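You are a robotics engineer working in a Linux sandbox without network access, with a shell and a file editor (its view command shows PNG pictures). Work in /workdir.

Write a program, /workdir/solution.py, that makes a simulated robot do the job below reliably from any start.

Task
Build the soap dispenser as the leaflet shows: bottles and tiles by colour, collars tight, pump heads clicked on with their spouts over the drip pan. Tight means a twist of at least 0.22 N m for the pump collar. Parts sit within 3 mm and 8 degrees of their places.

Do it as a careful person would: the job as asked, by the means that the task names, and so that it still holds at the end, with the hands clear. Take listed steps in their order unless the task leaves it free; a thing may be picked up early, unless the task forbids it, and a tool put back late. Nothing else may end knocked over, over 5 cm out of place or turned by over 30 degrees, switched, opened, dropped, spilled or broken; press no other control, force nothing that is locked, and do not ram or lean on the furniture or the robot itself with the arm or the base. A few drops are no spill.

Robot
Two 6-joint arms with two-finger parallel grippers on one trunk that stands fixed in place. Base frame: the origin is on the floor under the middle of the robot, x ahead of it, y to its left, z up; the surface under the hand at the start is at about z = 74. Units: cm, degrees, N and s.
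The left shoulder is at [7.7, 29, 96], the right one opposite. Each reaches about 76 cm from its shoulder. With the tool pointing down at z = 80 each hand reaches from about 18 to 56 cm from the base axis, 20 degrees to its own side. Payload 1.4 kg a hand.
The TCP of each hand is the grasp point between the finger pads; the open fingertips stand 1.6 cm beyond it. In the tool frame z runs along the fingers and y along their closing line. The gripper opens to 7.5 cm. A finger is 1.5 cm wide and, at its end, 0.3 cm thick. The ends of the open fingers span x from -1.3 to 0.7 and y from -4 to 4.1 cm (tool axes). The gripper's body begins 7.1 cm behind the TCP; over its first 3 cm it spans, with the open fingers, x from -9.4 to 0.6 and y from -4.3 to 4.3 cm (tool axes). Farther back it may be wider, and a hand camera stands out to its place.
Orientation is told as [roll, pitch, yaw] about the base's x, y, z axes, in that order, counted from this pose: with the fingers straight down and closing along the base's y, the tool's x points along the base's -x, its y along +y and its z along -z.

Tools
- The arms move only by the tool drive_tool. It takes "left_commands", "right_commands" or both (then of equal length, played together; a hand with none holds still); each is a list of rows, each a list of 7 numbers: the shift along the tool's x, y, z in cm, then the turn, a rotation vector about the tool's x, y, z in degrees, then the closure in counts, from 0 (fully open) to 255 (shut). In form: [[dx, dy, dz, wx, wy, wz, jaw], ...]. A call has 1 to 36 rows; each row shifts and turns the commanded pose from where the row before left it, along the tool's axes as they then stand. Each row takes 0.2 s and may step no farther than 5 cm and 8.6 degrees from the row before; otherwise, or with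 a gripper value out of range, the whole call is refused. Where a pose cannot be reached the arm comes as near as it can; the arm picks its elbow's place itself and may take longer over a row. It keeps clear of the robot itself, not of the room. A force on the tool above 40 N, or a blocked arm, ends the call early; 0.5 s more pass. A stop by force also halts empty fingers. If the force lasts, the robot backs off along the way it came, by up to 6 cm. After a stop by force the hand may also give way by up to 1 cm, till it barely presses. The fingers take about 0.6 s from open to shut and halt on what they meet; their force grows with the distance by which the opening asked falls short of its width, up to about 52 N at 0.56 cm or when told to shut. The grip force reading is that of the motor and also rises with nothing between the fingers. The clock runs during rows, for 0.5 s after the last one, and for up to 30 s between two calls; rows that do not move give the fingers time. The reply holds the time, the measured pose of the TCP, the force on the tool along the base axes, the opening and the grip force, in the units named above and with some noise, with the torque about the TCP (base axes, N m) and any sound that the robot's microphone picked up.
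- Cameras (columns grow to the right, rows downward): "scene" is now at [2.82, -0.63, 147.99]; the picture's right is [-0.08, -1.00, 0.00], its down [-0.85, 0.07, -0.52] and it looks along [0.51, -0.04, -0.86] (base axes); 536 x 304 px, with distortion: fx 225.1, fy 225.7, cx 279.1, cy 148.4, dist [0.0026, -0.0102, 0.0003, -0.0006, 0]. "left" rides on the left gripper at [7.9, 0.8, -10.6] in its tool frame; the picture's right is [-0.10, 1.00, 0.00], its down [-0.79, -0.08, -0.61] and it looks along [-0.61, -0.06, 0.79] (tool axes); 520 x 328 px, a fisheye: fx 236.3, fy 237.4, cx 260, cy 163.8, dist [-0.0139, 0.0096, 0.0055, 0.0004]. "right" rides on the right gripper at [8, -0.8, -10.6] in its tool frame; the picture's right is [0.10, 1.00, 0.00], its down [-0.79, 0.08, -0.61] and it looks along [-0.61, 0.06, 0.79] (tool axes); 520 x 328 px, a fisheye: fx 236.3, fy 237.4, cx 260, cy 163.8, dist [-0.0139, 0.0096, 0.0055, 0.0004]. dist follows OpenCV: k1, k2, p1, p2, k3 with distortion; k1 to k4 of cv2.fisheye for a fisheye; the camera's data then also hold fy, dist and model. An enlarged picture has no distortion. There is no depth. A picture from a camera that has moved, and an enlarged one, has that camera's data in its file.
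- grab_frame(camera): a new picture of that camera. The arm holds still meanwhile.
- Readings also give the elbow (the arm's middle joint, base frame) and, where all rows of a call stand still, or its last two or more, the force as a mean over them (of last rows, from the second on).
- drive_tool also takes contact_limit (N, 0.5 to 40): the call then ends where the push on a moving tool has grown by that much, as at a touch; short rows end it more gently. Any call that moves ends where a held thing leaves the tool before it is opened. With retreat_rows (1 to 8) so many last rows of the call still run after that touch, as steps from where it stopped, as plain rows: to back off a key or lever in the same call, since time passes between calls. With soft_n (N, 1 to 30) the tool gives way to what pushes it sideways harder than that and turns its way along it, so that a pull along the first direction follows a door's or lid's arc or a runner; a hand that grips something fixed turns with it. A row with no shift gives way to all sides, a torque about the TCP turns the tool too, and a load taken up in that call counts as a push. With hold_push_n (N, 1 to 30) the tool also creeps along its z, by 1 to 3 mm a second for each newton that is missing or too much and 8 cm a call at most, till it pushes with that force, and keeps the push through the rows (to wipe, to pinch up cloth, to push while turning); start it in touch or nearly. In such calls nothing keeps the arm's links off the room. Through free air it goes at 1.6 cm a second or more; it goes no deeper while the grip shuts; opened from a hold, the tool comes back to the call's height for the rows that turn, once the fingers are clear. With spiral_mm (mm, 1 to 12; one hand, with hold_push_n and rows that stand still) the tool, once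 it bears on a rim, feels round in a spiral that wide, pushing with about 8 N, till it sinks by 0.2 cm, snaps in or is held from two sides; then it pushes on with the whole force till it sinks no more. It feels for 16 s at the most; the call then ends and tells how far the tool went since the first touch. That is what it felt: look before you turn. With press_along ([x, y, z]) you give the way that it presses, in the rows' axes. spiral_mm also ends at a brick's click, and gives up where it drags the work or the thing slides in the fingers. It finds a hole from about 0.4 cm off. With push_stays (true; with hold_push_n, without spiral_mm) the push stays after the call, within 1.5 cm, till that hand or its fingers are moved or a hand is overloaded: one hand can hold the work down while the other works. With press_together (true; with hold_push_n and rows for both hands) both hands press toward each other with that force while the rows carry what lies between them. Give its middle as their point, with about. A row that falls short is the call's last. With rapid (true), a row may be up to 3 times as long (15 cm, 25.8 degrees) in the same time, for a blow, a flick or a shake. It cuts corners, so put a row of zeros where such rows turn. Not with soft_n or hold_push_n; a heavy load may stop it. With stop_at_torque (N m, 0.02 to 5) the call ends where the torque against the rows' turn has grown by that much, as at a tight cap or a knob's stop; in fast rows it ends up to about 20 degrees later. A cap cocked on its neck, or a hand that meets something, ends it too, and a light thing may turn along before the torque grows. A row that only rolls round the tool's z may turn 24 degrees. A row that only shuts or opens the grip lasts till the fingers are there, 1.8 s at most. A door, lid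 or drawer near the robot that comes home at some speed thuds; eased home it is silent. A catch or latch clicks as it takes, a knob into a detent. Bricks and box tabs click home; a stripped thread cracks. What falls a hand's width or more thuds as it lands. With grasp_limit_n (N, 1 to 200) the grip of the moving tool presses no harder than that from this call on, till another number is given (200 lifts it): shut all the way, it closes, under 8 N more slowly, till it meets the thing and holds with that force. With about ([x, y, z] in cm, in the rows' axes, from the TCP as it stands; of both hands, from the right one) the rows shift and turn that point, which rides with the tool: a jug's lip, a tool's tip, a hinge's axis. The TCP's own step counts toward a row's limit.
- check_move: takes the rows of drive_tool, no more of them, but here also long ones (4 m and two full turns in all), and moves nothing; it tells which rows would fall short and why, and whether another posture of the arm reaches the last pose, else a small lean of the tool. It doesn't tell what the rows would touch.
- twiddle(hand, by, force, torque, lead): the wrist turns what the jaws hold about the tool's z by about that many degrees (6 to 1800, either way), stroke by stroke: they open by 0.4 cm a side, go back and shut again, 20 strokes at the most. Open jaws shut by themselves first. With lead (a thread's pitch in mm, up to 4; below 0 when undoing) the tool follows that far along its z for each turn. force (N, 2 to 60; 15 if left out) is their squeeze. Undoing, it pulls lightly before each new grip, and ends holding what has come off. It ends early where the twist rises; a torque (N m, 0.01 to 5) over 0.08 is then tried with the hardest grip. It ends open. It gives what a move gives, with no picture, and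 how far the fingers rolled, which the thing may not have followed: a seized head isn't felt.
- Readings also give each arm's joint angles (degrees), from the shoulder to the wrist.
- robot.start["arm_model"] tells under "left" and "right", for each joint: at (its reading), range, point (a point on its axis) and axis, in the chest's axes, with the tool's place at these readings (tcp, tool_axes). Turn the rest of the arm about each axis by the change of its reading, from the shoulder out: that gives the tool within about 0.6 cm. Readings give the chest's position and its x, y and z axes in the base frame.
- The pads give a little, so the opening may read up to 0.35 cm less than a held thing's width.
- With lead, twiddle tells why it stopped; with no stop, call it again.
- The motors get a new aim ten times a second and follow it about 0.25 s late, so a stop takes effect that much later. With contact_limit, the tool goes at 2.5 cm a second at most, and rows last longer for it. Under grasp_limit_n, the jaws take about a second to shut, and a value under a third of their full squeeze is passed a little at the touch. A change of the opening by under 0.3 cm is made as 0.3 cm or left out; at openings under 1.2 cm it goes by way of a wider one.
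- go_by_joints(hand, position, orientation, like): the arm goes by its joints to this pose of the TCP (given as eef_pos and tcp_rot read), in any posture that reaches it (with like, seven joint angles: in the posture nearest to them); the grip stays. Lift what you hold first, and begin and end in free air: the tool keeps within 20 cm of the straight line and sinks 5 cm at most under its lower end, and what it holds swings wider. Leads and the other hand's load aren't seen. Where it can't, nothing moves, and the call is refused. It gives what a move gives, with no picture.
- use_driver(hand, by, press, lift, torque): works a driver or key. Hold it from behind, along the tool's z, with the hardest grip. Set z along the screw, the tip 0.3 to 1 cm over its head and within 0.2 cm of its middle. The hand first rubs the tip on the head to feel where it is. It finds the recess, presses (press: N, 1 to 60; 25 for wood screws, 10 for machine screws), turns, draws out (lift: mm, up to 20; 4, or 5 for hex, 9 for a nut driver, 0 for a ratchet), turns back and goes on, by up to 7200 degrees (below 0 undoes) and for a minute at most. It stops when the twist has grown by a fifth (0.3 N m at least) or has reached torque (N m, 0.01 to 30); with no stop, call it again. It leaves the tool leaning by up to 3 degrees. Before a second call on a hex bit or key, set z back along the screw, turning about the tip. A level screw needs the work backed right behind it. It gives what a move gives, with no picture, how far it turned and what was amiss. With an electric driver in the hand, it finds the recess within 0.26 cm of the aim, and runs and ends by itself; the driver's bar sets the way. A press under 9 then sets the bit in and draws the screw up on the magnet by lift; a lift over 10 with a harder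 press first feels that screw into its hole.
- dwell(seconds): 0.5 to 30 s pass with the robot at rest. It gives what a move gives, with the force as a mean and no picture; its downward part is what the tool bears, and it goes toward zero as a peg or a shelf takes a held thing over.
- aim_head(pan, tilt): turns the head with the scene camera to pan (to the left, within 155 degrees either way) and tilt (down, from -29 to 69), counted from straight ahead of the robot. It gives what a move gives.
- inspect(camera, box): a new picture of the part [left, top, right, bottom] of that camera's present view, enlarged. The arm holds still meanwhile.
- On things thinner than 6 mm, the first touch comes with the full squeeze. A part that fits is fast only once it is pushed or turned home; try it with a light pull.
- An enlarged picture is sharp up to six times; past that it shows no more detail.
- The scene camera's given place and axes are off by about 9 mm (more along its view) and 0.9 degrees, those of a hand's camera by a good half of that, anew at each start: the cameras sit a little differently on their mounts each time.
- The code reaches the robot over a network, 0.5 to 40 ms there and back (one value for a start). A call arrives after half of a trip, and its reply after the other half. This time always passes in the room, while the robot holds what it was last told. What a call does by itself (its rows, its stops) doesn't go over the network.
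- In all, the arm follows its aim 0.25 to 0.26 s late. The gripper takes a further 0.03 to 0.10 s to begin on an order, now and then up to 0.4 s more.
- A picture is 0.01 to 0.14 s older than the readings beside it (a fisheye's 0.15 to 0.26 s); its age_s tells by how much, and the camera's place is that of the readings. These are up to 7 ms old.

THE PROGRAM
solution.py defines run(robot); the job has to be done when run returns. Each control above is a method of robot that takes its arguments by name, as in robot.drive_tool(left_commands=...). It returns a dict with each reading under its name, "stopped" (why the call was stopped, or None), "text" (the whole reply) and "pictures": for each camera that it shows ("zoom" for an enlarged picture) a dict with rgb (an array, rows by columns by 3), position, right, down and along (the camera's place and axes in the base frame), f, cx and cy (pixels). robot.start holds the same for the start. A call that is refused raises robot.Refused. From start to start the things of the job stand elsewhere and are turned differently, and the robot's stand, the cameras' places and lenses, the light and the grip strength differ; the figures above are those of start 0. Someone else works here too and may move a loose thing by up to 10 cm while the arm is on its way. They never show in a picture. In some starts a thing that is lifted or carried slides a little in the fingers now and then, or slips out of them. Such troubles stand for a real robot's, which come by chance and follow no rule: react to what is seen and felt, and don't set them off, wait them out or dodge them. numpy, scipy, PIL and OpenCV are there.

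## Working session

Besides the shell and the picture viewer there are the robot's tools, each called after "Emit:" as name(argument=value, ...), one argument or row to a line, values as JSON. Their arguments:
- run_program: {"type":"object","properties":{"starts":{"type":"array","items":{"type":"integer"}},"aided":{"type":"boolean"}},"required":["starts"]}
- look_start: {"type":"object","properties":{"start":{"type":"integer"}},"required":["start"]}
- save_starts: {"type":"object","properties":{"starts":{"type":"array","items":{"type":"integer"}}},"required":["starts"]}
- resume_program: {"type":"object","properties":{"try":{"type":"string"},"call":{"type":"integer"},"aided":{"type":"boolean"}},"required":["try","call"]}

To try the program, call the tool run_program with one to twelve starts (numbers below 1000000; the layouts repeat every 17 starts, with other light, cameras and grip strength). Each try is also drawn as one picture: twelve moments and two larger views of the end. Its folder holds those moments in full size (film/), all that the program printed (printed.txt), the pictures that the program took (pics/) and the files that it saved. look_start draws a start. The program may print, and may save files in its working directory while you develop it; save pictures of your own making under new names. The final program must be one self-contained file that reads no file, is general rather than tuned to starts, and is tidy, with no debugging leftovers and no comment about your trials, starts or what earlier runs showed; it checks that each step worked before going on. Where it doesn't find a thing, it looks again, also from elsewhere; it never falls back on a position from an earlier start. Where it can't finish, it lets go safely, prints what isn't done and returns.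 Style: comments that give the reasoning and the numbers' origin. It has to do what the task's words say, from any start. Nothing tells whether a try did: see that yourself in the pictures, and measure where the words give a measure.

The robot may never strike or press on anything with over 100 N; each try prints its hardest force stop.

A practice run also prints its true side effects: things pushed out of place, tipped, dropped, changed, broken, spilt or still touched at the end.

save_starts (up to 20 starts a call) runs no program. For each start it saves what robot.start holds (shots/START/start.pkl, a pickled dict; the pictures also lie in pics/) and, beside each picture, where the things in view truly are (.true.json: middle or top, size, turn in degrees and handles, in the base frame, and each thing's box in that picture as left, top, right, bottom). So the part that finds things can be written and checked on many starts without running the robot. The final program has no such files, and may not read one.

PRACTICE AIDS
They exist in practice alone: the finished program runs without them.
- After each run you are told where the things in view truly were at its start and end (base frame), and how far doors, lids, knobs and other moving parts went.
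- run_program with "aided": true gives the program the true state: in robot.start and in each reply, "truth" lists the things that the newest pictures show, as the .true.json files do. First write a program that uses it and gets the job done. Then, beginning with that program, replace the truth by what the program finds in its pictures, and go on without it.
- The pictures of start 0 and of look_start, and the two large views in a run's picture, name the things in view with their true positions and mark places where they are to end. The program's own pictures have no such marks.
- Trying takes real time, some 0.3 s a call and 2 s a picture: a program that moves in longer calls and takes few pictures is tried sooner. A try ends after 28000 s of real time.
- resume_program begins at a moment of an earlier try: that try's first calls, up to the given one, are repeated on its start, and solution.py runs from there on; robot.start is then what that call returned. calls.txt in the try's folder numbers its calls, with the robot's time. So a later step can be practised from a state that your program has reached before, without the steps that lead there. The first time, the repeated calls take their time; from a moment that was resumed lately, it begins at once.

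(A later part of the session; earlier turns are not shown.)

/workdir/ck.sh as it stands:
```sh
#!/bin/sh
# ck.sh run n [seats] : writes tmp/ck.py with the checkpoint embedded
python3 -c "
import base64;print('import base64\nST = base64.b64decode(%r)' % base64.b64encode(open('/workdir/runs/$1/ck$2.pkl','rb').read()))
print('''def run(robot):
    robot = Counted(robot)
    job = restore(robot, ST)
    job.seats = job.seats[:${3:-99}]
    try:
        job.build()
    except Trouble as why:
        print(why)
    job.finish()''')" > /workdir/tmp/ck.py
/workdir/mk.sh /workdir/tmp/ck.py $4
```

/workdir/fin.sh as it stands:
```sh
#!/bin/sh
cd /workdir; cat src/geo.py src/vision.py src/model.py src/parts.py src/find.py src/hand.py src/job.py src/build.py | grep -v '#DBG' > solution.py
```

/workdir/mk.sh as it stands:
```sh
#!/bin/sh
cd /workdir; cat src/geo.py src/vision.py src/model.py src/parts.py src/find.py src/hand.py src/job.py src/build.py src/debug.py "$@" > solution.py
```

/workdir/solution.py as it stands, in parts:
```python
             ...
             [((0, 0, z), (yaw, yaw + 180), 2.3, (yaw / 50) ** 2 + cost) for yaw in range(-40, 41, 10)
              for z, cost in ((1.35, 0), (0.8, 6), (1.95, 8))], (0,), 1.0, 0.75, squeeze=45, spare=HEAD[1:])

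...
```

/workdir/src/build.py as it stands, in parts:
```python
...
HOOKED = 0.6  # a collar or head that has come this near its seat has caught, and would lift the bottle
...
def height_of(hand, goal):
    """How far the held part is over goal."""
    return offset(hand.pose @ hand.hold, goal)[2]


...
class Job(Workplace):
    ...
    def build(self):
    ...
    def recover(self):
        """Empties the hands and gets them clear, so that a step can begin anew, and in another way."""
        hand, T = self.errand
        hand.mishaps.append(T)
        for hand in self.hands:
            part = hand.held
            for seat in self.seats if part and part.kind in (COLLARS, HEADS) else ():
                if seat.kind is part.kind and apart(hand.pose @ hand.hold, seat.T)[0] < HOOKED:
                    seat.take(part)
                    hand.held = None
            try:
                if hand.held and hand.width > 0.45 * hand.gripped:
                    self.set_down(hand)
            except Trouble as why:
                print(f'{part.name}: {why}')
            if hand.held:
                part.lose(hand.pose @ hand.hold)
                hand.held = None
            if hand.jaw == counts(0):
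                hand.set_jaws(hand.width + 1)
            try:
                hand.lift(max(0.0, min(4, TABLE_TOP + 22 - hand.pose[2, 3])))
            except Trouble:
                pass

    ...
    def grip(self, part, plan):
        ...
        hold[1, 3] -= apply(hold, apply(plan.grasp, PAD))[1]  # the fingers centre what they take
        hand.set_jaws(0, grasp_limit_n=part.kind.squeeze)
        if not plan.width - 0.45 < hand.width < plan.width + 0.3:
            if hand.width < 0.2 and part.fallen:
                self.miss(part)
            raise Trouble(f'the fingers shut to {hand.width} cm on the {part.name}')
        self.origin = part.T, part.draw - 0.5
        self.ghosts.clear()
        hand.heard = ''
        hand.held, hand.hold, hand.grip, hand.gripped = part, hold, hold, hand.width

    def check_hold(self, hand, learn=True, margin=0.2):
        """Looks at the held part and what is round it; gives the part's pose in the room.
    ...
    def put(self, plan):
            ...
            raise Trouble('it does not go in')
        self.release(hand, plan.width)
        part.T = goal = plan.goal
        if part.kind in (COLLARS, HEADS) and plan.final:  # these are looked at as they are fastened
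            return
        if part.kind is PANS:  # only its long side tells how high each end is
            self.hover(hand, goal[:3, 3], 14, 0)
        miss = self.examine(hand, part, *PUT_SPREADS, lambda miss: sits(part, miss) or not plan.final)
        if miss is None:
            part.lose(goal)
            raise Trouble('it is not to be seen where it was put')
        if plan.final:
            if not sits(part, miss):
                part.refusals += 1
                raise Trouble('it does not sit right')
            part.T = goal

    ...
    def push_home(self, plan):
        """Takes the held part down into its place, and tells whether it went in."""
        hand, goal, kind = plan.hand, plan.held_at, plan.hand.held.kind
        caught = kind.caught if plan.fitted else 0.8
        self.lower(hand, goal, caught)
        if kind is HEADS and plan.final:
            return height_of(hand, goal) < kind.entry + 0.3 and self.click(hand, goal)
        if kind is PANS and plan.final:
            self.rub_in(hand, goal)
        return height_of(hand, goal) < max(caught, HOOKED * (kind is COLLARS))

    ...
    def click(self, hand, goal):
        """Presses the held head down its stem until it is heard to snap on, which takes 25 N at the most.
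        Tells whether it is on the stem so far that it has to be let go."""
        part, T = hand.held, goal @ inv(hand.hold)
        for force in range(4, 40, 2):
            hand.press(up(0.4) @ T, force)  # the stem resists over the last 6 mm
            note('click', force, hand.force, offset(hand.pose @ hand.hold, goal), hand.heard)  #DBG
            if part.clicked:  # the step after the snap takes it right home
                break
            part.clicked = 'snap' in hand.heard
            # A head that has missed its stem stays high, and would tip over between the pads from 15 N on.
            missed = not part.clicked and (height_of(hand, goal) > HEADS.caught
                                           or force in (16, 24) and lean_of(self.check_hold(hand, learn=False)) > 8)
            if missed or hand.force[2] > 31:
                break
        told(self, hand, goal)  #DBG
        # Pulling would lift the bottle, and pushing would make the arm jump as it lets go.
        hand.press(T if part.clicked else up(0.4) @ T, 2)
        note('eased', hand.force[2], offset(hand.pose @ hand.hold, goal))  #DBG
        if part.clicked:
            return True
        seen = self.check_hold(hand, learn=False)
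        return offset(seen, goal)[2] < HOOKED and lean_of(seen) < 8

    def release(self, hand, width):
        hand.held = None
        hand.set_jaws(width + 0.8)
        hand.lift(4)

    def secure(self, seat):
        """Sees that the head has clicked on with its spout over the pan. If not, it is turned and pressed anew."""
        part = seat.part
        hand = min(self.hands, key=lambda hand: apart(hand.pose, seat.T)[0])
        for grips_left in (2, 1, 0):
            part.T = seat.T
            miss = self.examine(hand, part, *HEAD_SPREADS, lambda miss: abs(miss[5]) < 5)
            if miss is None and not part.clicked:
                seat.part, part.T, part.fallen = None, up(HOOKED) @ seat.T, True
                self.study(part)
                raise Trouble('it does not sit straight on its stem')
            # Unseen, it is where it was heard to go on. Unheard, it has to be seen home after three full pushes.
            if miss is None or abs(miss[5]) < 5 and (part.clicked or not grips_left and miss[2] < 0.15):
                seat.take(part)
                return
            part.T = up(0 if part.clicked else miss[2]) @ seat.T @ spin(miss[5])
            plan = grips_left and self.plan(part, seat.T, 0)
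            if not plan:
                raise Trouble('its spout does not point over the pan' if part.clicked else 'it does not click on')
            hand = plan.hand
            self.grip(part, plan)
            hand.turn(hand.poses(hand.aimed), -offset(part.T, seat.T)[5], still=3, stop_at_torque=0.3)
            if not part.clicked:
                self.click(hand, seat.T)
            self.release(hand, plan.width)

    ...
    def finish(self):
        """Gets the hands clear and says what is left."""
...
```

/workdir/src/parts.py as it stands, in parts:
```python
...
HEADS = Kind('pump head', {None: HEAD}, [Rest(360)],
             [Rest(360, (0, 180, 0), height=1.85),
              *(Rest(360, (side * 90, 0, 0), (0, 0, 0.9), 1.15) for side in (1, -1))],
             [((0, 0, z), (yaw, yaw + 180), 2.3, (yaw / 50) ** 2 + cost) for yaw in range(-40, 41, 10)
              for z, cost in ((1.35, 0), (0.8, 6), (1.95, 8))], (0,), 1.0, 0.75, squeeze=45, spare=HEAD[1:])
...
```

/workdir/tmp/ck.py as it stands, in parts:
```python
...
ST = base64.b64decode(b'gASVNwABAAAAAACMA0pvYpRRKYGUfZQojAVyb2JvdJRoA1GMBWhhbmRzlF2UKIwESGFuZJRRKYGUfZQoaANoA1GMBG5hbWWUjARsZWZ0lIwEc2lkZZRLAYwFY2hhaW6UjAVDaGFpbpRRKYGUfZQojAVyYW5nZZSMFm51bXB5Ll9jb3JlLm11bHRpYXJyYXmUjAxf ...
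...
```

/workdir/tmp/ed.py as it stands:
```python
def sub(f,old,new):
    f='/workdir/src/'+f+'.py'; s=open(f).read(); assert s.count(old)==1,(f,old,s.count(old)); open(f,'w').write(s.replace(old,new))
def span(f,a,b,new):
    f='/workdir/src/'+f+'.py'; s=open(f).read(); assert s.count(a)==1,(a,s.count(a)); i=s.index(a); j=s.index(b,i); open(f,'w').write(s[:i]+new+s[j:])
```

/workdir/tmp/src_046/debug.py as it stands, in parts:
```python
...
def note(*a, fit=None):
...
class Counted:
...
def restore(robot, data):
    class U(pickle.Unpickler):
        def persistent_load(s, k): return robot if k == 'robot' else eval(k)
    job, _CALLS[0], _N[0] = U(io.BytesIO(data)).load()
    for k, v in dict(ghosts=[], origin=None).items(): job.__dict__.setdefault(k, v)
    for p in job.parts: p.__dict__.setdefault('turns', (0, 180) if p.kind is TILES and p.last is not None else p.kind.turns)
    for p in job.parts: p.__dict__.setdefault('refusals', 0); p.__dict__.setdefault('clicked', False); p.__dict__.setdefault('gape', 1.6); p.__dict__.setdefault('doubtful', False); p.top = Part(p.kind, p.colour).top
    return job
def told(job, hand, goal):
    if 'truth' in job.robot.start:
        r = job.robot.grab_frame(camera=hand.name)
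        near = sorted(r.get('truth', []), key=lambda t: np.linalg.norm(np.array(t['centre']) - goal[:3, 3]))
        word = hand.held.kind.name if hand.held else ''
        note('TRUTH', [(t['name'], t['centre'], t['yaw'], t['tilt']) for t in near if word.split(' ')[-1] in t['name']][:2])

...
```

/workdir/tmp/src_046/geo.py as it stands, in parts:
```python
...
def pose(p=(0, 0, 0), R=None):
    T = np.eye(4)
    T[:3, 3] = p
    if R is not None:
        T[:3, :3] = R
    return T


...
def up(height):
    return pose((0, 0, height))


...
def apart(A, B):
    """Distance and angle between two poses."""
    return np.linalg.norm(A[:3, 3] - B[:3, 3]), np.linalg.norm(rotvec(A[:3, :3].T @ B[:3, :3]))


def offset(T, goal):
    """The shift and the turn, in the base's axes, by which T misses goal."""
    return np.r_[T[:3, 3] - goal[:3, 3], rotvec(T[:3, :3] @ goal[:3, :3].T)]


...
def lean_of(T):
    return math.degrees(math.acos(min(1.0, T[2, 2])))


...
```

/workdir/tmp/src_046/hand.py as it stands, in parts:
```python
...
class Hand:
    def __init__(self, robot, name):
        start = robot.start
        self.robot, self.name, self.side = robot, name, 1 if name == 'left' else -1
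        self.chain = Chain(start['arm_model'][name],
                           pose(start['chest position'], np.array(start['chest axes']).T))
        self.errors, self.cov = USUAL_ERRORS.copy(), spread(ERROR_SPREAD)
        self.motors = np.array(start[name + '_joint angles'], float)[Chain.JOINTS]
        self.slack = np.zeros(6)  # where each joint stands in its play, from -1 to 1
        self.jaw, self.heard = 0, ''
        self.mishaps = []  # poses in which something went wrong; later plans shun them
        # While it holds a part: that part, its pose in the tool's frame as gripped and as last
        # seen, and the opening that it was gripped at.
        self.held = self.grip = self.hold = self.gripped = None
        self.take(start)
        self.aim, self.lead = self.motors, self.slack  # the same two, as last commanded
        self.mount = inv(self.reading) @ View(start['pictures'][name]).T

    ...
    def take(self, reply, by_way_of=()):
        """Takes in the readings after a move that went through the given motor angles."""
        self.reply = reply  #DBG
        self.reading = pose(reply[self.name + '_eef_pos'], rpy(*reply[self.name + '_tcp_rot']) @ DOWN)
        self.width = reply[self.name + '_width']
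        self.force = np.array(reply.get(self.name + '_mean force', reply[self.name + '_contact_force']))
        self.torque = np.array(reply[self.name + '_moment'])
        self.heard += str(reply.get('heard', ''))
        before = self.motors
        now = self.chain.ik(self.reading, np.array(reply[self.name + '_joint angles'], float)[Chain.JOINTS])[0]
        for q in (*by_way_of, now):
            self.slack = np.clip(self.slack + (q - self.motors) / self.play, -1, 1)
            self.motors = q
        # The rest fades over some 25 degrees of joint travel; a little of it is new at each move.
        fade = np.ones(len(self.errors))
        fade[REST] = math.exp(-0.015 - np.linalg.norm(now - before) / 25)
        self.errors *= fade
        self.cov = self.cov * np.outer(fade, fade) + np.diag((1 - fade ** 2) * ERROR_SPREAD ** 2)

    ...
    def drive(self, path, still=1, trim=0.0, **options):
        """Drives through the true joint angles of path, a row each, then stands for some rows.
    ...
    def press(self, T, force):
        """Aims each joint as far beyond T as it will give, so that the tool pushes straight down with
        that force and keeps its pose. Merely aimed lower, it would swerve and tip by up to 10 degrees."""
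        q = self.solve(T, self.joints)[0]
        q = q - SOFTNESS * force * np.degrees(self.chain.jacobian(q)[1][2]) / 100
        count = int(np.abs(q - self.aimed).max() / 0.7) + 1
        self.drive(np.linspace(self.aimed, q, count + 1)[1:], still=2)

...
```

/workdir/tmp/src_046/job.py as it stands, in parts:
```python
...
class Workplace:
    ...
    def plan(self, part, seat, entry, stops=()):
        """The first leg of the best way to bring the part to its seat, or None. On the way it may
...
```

View /workdir/tmp/m.png

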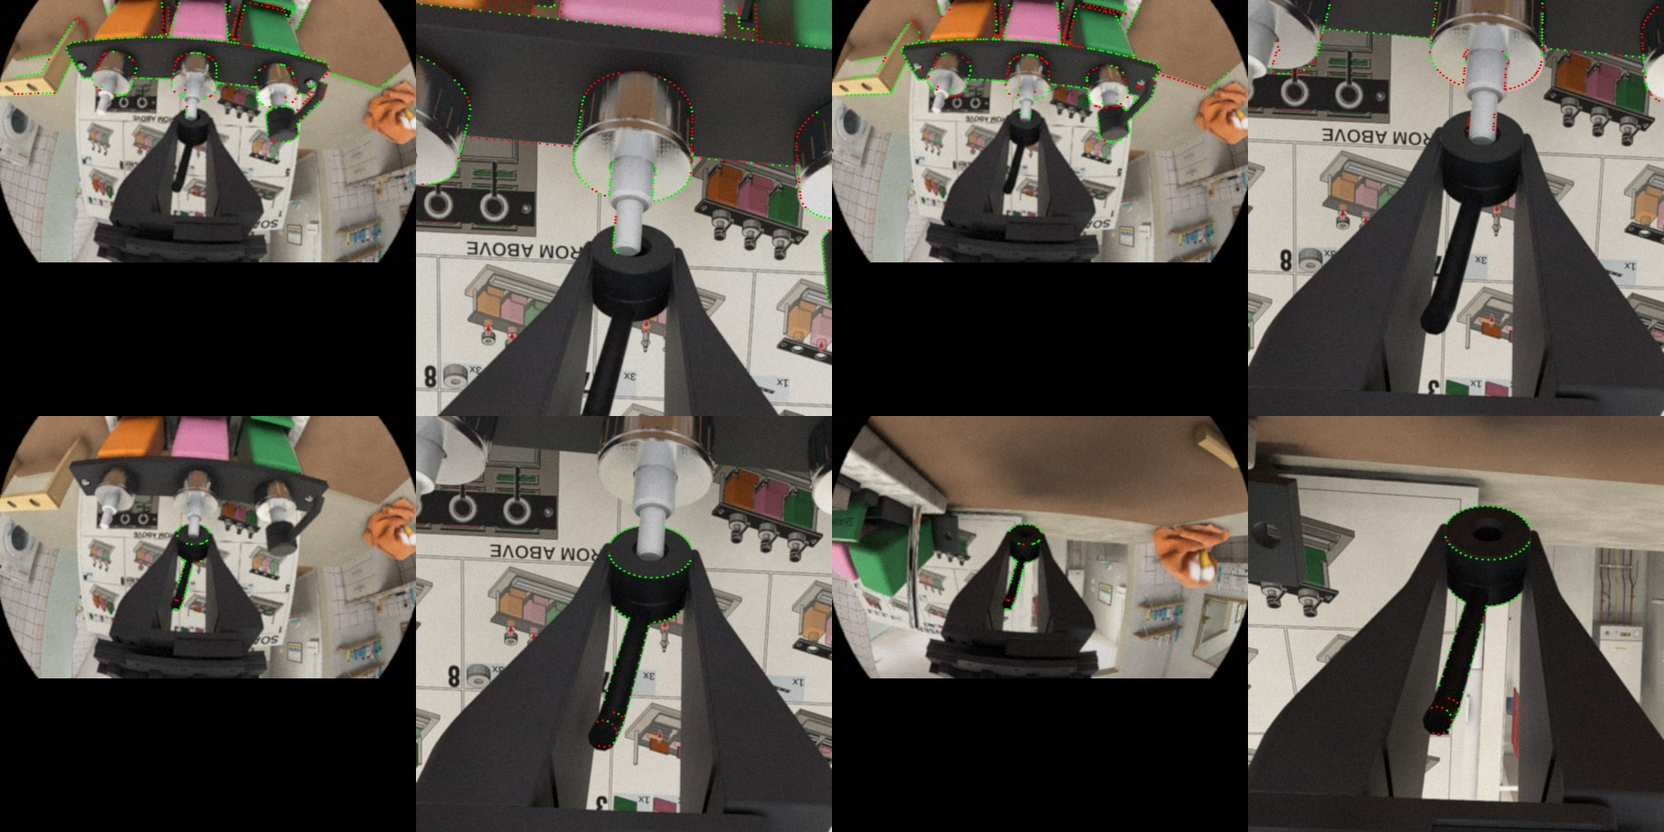

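```bash
cd /workdir && python3 - <<'E'
import sys; sys.path.insert(0,'tmp')
from ed import *
sub('hand',"        self.jaw, self.heard = 0, ''\n","        self.jaw = 0\n")
sub('hand',"        self.heard += str(reply.get('heard', ''))\n","        if self.held and self.held.kind is HEADS and 'snap' in str(reply.get('heard')):\n            self.held.clicked = True\n")
sub('build',"        hand.heard = ''\n","")
span('build',"        for force in range(4, 40, 2):","    def release(self",'''        for force in range(4, 40, 2):
            snapped = part.clicked  # the step after the snap takes it right home
            hand.press(up(0.4) @ T, force)  # the stem resists over the last 6 mm
            note('click', force, hand.force, offset(hand.pose @ hand.hold, goal), 'snap' * part.clicked)  #DBG
            # A head that has missed its stem stays high, and would tip over between the pads from 15 N on.
            missed = not part.clicked and (height_of(hand, goal) > HEADS.caught
                                           or force >= 14 and lean_of(self.check_hold(hand, learn=False)) > 8)
            if snapped or missed or hand.force[2] > 31:
                break
        told(self, hand, goal)  #DBG
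        # Pulling would lift the bottle, and pushing would make the arm jump as it lets go.
        hand.press(T if part.clicked else up(0.4) @ T, 2)
        note('eased', hand.force[2], offset(hand.pose @ hand.hold, goal))  #DBG
        if part.clicked:
            return True
        seen = self.check_hold(hand, learn=False)
        hand.drive([])  # listens once more before it is lifted
        return part.clicked or offset(seen, goal)[2] < HOOKED and lean_of(seen) < 8

''')
sub('build','''        if kind is HEADS and plan.final:
            return height_of(hand, goal) < kind.entry + 0.3 and self.click(hand, goal)
''','''        if kind is HEADS and plan.final:  # one that sinks below its seat has met no stem
            return (hand.held.clicked or -0.35 < height_of(hand, goal) < kind.entry + 0.3) and self.click(hand, goal)
''')
sub('build',"if seat.kind is part.kind and apart(hand.pose @ hand.hold, seat.T)[0] < HOOKED:","if seat.kind is part.kind and apart(hand.pose @ hand.hold, seat.T)[0] < (3 if part.clicked else HOOKED):")
sub('build','''            # Unseen, it is where it was heard to go on. Unheard, it has to be seen home after three full pushes.
''','''            if miss is None:
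                print(f'{seat.name}: it was heard to click on, but is not seen to sit straight')
            # Unheard, it has to be seen home after three full pushes.
''')
E
grep -n "heard" src/*.py | cut -c1-170
cat > tmp/x6.py <<'E'
def run(robot):
    robot = Counted(robot)
    job = restore(robot, ST)
    for seat, shift in zip(job.seats[-2:], ((0.3, 0, 0), (-0.3, 0.25, 0))):
        seat.T = pose(shift) @ seat.T
    try:
        job.build()
    except Trouble as why:
        print(why)
    job.finish()
E
./ck.sh 046_start307 731 99 tmp/x6.py
```

```text
src/build.py:426:        """Presses the held head down its stem until it is heard to snap on, which takes 25 N at the most.
src/build.py:465:                print(f'{seat.name}: it was heard to click on, but is not seen to sit straight')
src/build.py:466:            # Unheard, it has to be seen home after three full pushes.
src/hand.py:60:        if self.held and self.held.kind is HEADS and 'snap' in str(reply.get('heard')):
```

Emit:
resume_program(
  try="046_start307",
  call=731,
  aided=true,
)

```text
start 307: the program ran to its end; ended at 1207 s after 163 calls; force stops 0; side effects: none; picture: runs/052_start307/film.png
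truly, at the start (base frame, cm): green refill bottle middle [54.0, 20.2, 80.2], turned -90.0 degrees; green name tile middle [42.5, 12.4, 76.4], turned -90.0 degrees; pump insert middle [55.5, -25.5, 82.1], turned -90.0 degrees; pink refill bottle middle [54.0, 12.4, 80.2], turned -90.0 degrees; pink name tile middle [42.5, 28.0, 76.4], turned -90.0 degrees; pump insert middle [55.5, -31.0, 82.1], turned -90.0 degrees; orange refill bottle middle [68.6, 22.6, 76.3], turned 90.0 degrees; orange name tile middle [42.5, 20.2, 76.4], turned -90.0 degrees; pump insert middle [55.5, -36.5, 82.1], turned -90.0 degrees; black yoke middle [38.0, -5.0, 76.2], turned -90.0 degrees; steel drip pan middle [34.0, 20.0, 75.6], turned -90.0 degrees; pump collar middle [50.7, -21.1, 75.9], turned -148.0 degrees; pump head middle [34.1, -23.4, 75.8], turned -113.0 degrees; pump collar middle [50.5, -37.3, 75.9], turned -4.0 degrees; pump head middle [40.0, -36.2, 75.8], turned 139.0 degrees; pump collar middle [50.0, -43.3, 75.9], turned 50.0 degrees
truly, at the end (base frame, cm): green refill bottle middle [52.6, 1.5, 81.8], turned 0.0 degrees; green name tile middle [48.8, 1.6, 78.0], turned -90.0 degrees; pump insert middle [52.6, 1.5, 83.7], turned -92.0 degrees; pink refill bottle middle [52.6, -5.0, 81.8], turned -90.0 degrees; pink name tile middle [48.8, -4.9, 78.0], turned -90.0 degrees; pump insert middle [52.6, -5.0, 83.7], turned -91.0 degrees; orange refill bottle middle [52.6, -11.5, 81.8], turned 90.0 degrees; orange name tile middle [48.8, -11.6, 78.0], turned -90.0 degrees; pump insert middle [52.6, -11.5, 83.7], turned -89.0 degrees; black yoke middle [52.6, -5.1, 84.9], turned -90.0 degrees; steel drip pan middle [45.5, -5.1, 77.2], turned -90.0 degrees; pump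 collar middle [52.6, -11.5, 86.6], turned -161.0 degrees; pump head middle [50.5, 1.6, 90.1], turned -91.0 degrees; pump collar middle [52.6, -5.0, 86.6], turned 15.0 degrees; pump head middle [50.5, -11.6, 90.1], turned -89.0 degrees; pump collar middle [52.6, 1.5, 86.6], turned 52.0 degrees
The dispenser is built.
```

```bash
cd /workdir; grep -E ' (felt|click (4|16|24) |snap|BLOCKED|=====|SLID|TROUBLE|eased|STUDIED|RESULT)' runs/052_start307/say.txt | cut -c1-130 | head -70
```

```text
0 ===== pink pump head right final True tilts 28.0 28.0 cost 6.16 [53.45 -6.13 89.1 ] 
1094 felt [ 0.08  0.02  1.02  0.17 -0.28  0.05] 
1096 click 4 [-2.78 -1.02 11.08] [ 0.11 -0.    0.83  0.11 -0.4   0.02]  
1097 eased 6.81 [ 0.23 -0.03  0.95  0.25 -0.53  0.  ] 
1098 BLOCKED 0 
1104 felt [ 0.13  0.08  0.55  0.46 -0.48 -0.1 ] 
1105 click 4 [2.42 1.97 8.07] [ 0.05 -0.01  0.45  0.09 -0.11 -0.03]  
1108 click 8 [-4.08 -1.59  8.23] [-0.14 -0.12  0.01 -0.39  0.67  0.19] snap 
1109 click 10 [ 3.    3.4  12.55] [-0.15 -0.1  -0.11 -0.22  0.5   0.22] snap 
1110 eased 1.98 [-0.14 -0.06 -0.   -0.12  0.53  0.13] 
1113 RESULT pump head [-0.21  0.03 -0.02 -0.28 -0.5   0.04] 
1113 ===== orange pump head right final True tilts 19.99 20.0 cost 5.57 [ 52.96 -12.48  89.1 ] 
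1137 felt [ 0.01  0.    0.82 -0.14 -0.55 -0.15] 
1138 click 4 [-6.11 -2.48  9.51] [-0.03 -0.02  0.74  0.01 -0.01 -0.05]  
1146 click 16 [-2.9  -0.33 25.75] [-0.17 -0.15  0.32 -0.27  0.2  -0.2 ]  
1152 click 24 [-5.3  -1.07 29.68] [-0.22 -0.18 -0.21 -0.48  1.11 -0.22]  
1155 eased 8.23 [ 0.08 -0.07  0.83  0.11 -0.43  0.05] 
1156 BLOCKED 0 
1164 felt [ 0.08 -0.06  0.8   0.35 -0.51  0.1 ] 
1166 click 4 [-5.87 -2.16  8.99] [ 0.03 -0.08  0.72  0.27 -0.29  0.02]  
1173 click 16 [-2.78 -0.96 25.34] [-0.16 -0.17  0.35 -0.09  0.32  0.16]  
1179 click 24 [-1.86  0.53 31.16] [-0.25 -0.21 -0.27 -0.24  0.81  0.29]  
1181 eased 8.97 [ 0.04 -0.1   0.81  0.18 -0.26  0.4 ] 
1182 BLOCKED 1 
1190 felt [ 0.13 -0.08  0.46  0.21 -0.54 -0.07] 
1192 click 4 [0.29 0.71 6.4 ] [ 0.09 -0.09  0.4   0.01 -0.07 -0.06]  
1197 click 14 [ 1.22  0.79 14.05] [ 0.06 -0.12 -0.21 -0.07  0.08 -0.04] snap 
1198 click 16 [-5.08 -1.8  13.7 ] [ 0.06 -0.12 -0.34 -0.19  0.37 -0.02] snap 
1200 eased 1.29 [ 0.14 -0.07 -0.04  0.2  -0.29 -0.06] 
1203 RESULT pump head [ 0.25 -0.18  0.08  0.08 -0.33  0.31] 
```

```bash
cd /workdir && python3 - <<'E'
import glob,re,collections
good=collections.defaultdict(list); bad=collections.defaultdict(list)
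for f in sorted(glob.glob('runs/04[6-9]*/say.txt')+glob.glob('runs/05[02]*/say.txt')):
    seqs=[]
    for l in open(f):
        m=re.match(r'\d+ click (\d+) \[.*?\] \[(.*?)\](.*)',l)
        if m:
            if m[1]=='4': seqs.append([])
            seqs[-1].append((int(m[1]),float(m[2].split()[2]),'snap' in m[3]))
    for s in seqs:
        ok=any(x[2] for x in s) and s[0][1]<0.7
        for n,h,sn in s:
            if not sn: (good if ok else bad)[n].append(h)
for n in range(4,24,2): print(n,'thr',round(0.78-0.02*n,2),'good max',sorted(good[n])[-3:],'bad',sorted(bad[n])[:14])
E
```

```text
4 thr 0.7 good max [0.5, 0.5, 0.67] bad [0.58, 0.6, 0.66, 0.66, 0.72, 0.73, 0.74, 0.75, 0.76, 0.78, 0.78, 0.78, 0.79, 0.79]
6 thr 0.66 good max [0.44, 0.46, 0.5] bad [0.59, 0.61, 0.63, 0.66, 0.67, 0.69, 0.71, 0.74, 0.76, 0.77, 0.79, 0.79, 0.81]
8 thr 0.62 good max [0.34, 0.37, 0.37] bad [0.5, 0.52, 0.58, 0.59, 0.63, 0.66, 0.66, 0.69, 0.71, 0.72, 0.73, 0.75, 0.76]
10 thr 0.58 good max [0.27, 0.27, 0.29] bad [0.44, 0.47, 0.48, 0.5, 0.51, 0.57, 0.61, 0.63, 0.63, 0.66, 0.67, 0.68, 0.72]
12 thr 0.54 good max [0.08, 0.15, 0.25] bad [0.37, 0.41, 0.42, 0.44, 0.45, 0.49, 0.51, 0.56, 0.57, 0.59, 0.62, 0.63, 0.63]
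14 thr 0.5 good max [0.1, 0.17] bad [0.04, 0.23, 0.24, 0.29, 0.3, 0.33, 0.35, 0.4, 0.4, 0.44, 0.46, 0.48, 0.53]
16 thr 0.46 good max [0.1] bad [-0.5, -0.04, 0.12, 0.17, 0.25, 0.26, 0.26, 0.32, 0.32, 0.34, 0.35, 0.36]
18 thr 0.42 good max [0.05] bad [-0.21, -0.02, 0.02, 0.06, 0.11, 0.12, 0.12, 0.12, 0.13, 0.14]
20 thr 0.38 good max [] bad [-0.42, -0.35, -0.23, -0.16, -0.16, -0.14, -0.13, -0.09, -0.09, -0.05]
22 thr 0.34 good max [] bad [-0.64, -0.5, -0.5, -0.48, -0.37, -0.24, -0.2, -0.18, -0.14, -0.14]
```

```bash
cd /workdir && python3 - <<'E'
import sys; sys.path.insert(0,'tmp')
from ed import *
sub('build','''            # A head that has missed its stem stays high, and would tip over between the pads from 15 N on.
            missed = not part.clicked and (height_of(hand, goal) > HEADS.caught
''','''            # A head that has missed its stem stays high, but for the 0.2 mm that the gears give for
            # each newton. From about 15 N on, it would tip over between the pads.
            missed = not part.clicked and (height_of(hand, goal) + 0.02 * force > HEADS.caught
''')
sub('parts',"(0,), 1.0, 0.75, squeeze=45","(0,), 1.0, 0.78, squeeze=45")
E
./fin.sh; python3 tmp/names.py solution.py | grep -v 'unused local'; awk 'length>120' solution.py; python3 -c "import solution"; grep -n "note(\|told(\|trace(\|_S\b\|truth" solution.py; wc -l solution.py; cp -r src tmp/src_053; cp solution.py tmp/solution_053.py
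```

```text
unused globals {'SECTIONS', 'run'}
attrs never read []
26:    return w * (np.degrees(np.arctan2(sine, np.trace(R, axis1=-2, axis2=-1) - 1)) / sine)[..., None]
2201 solution.py
```

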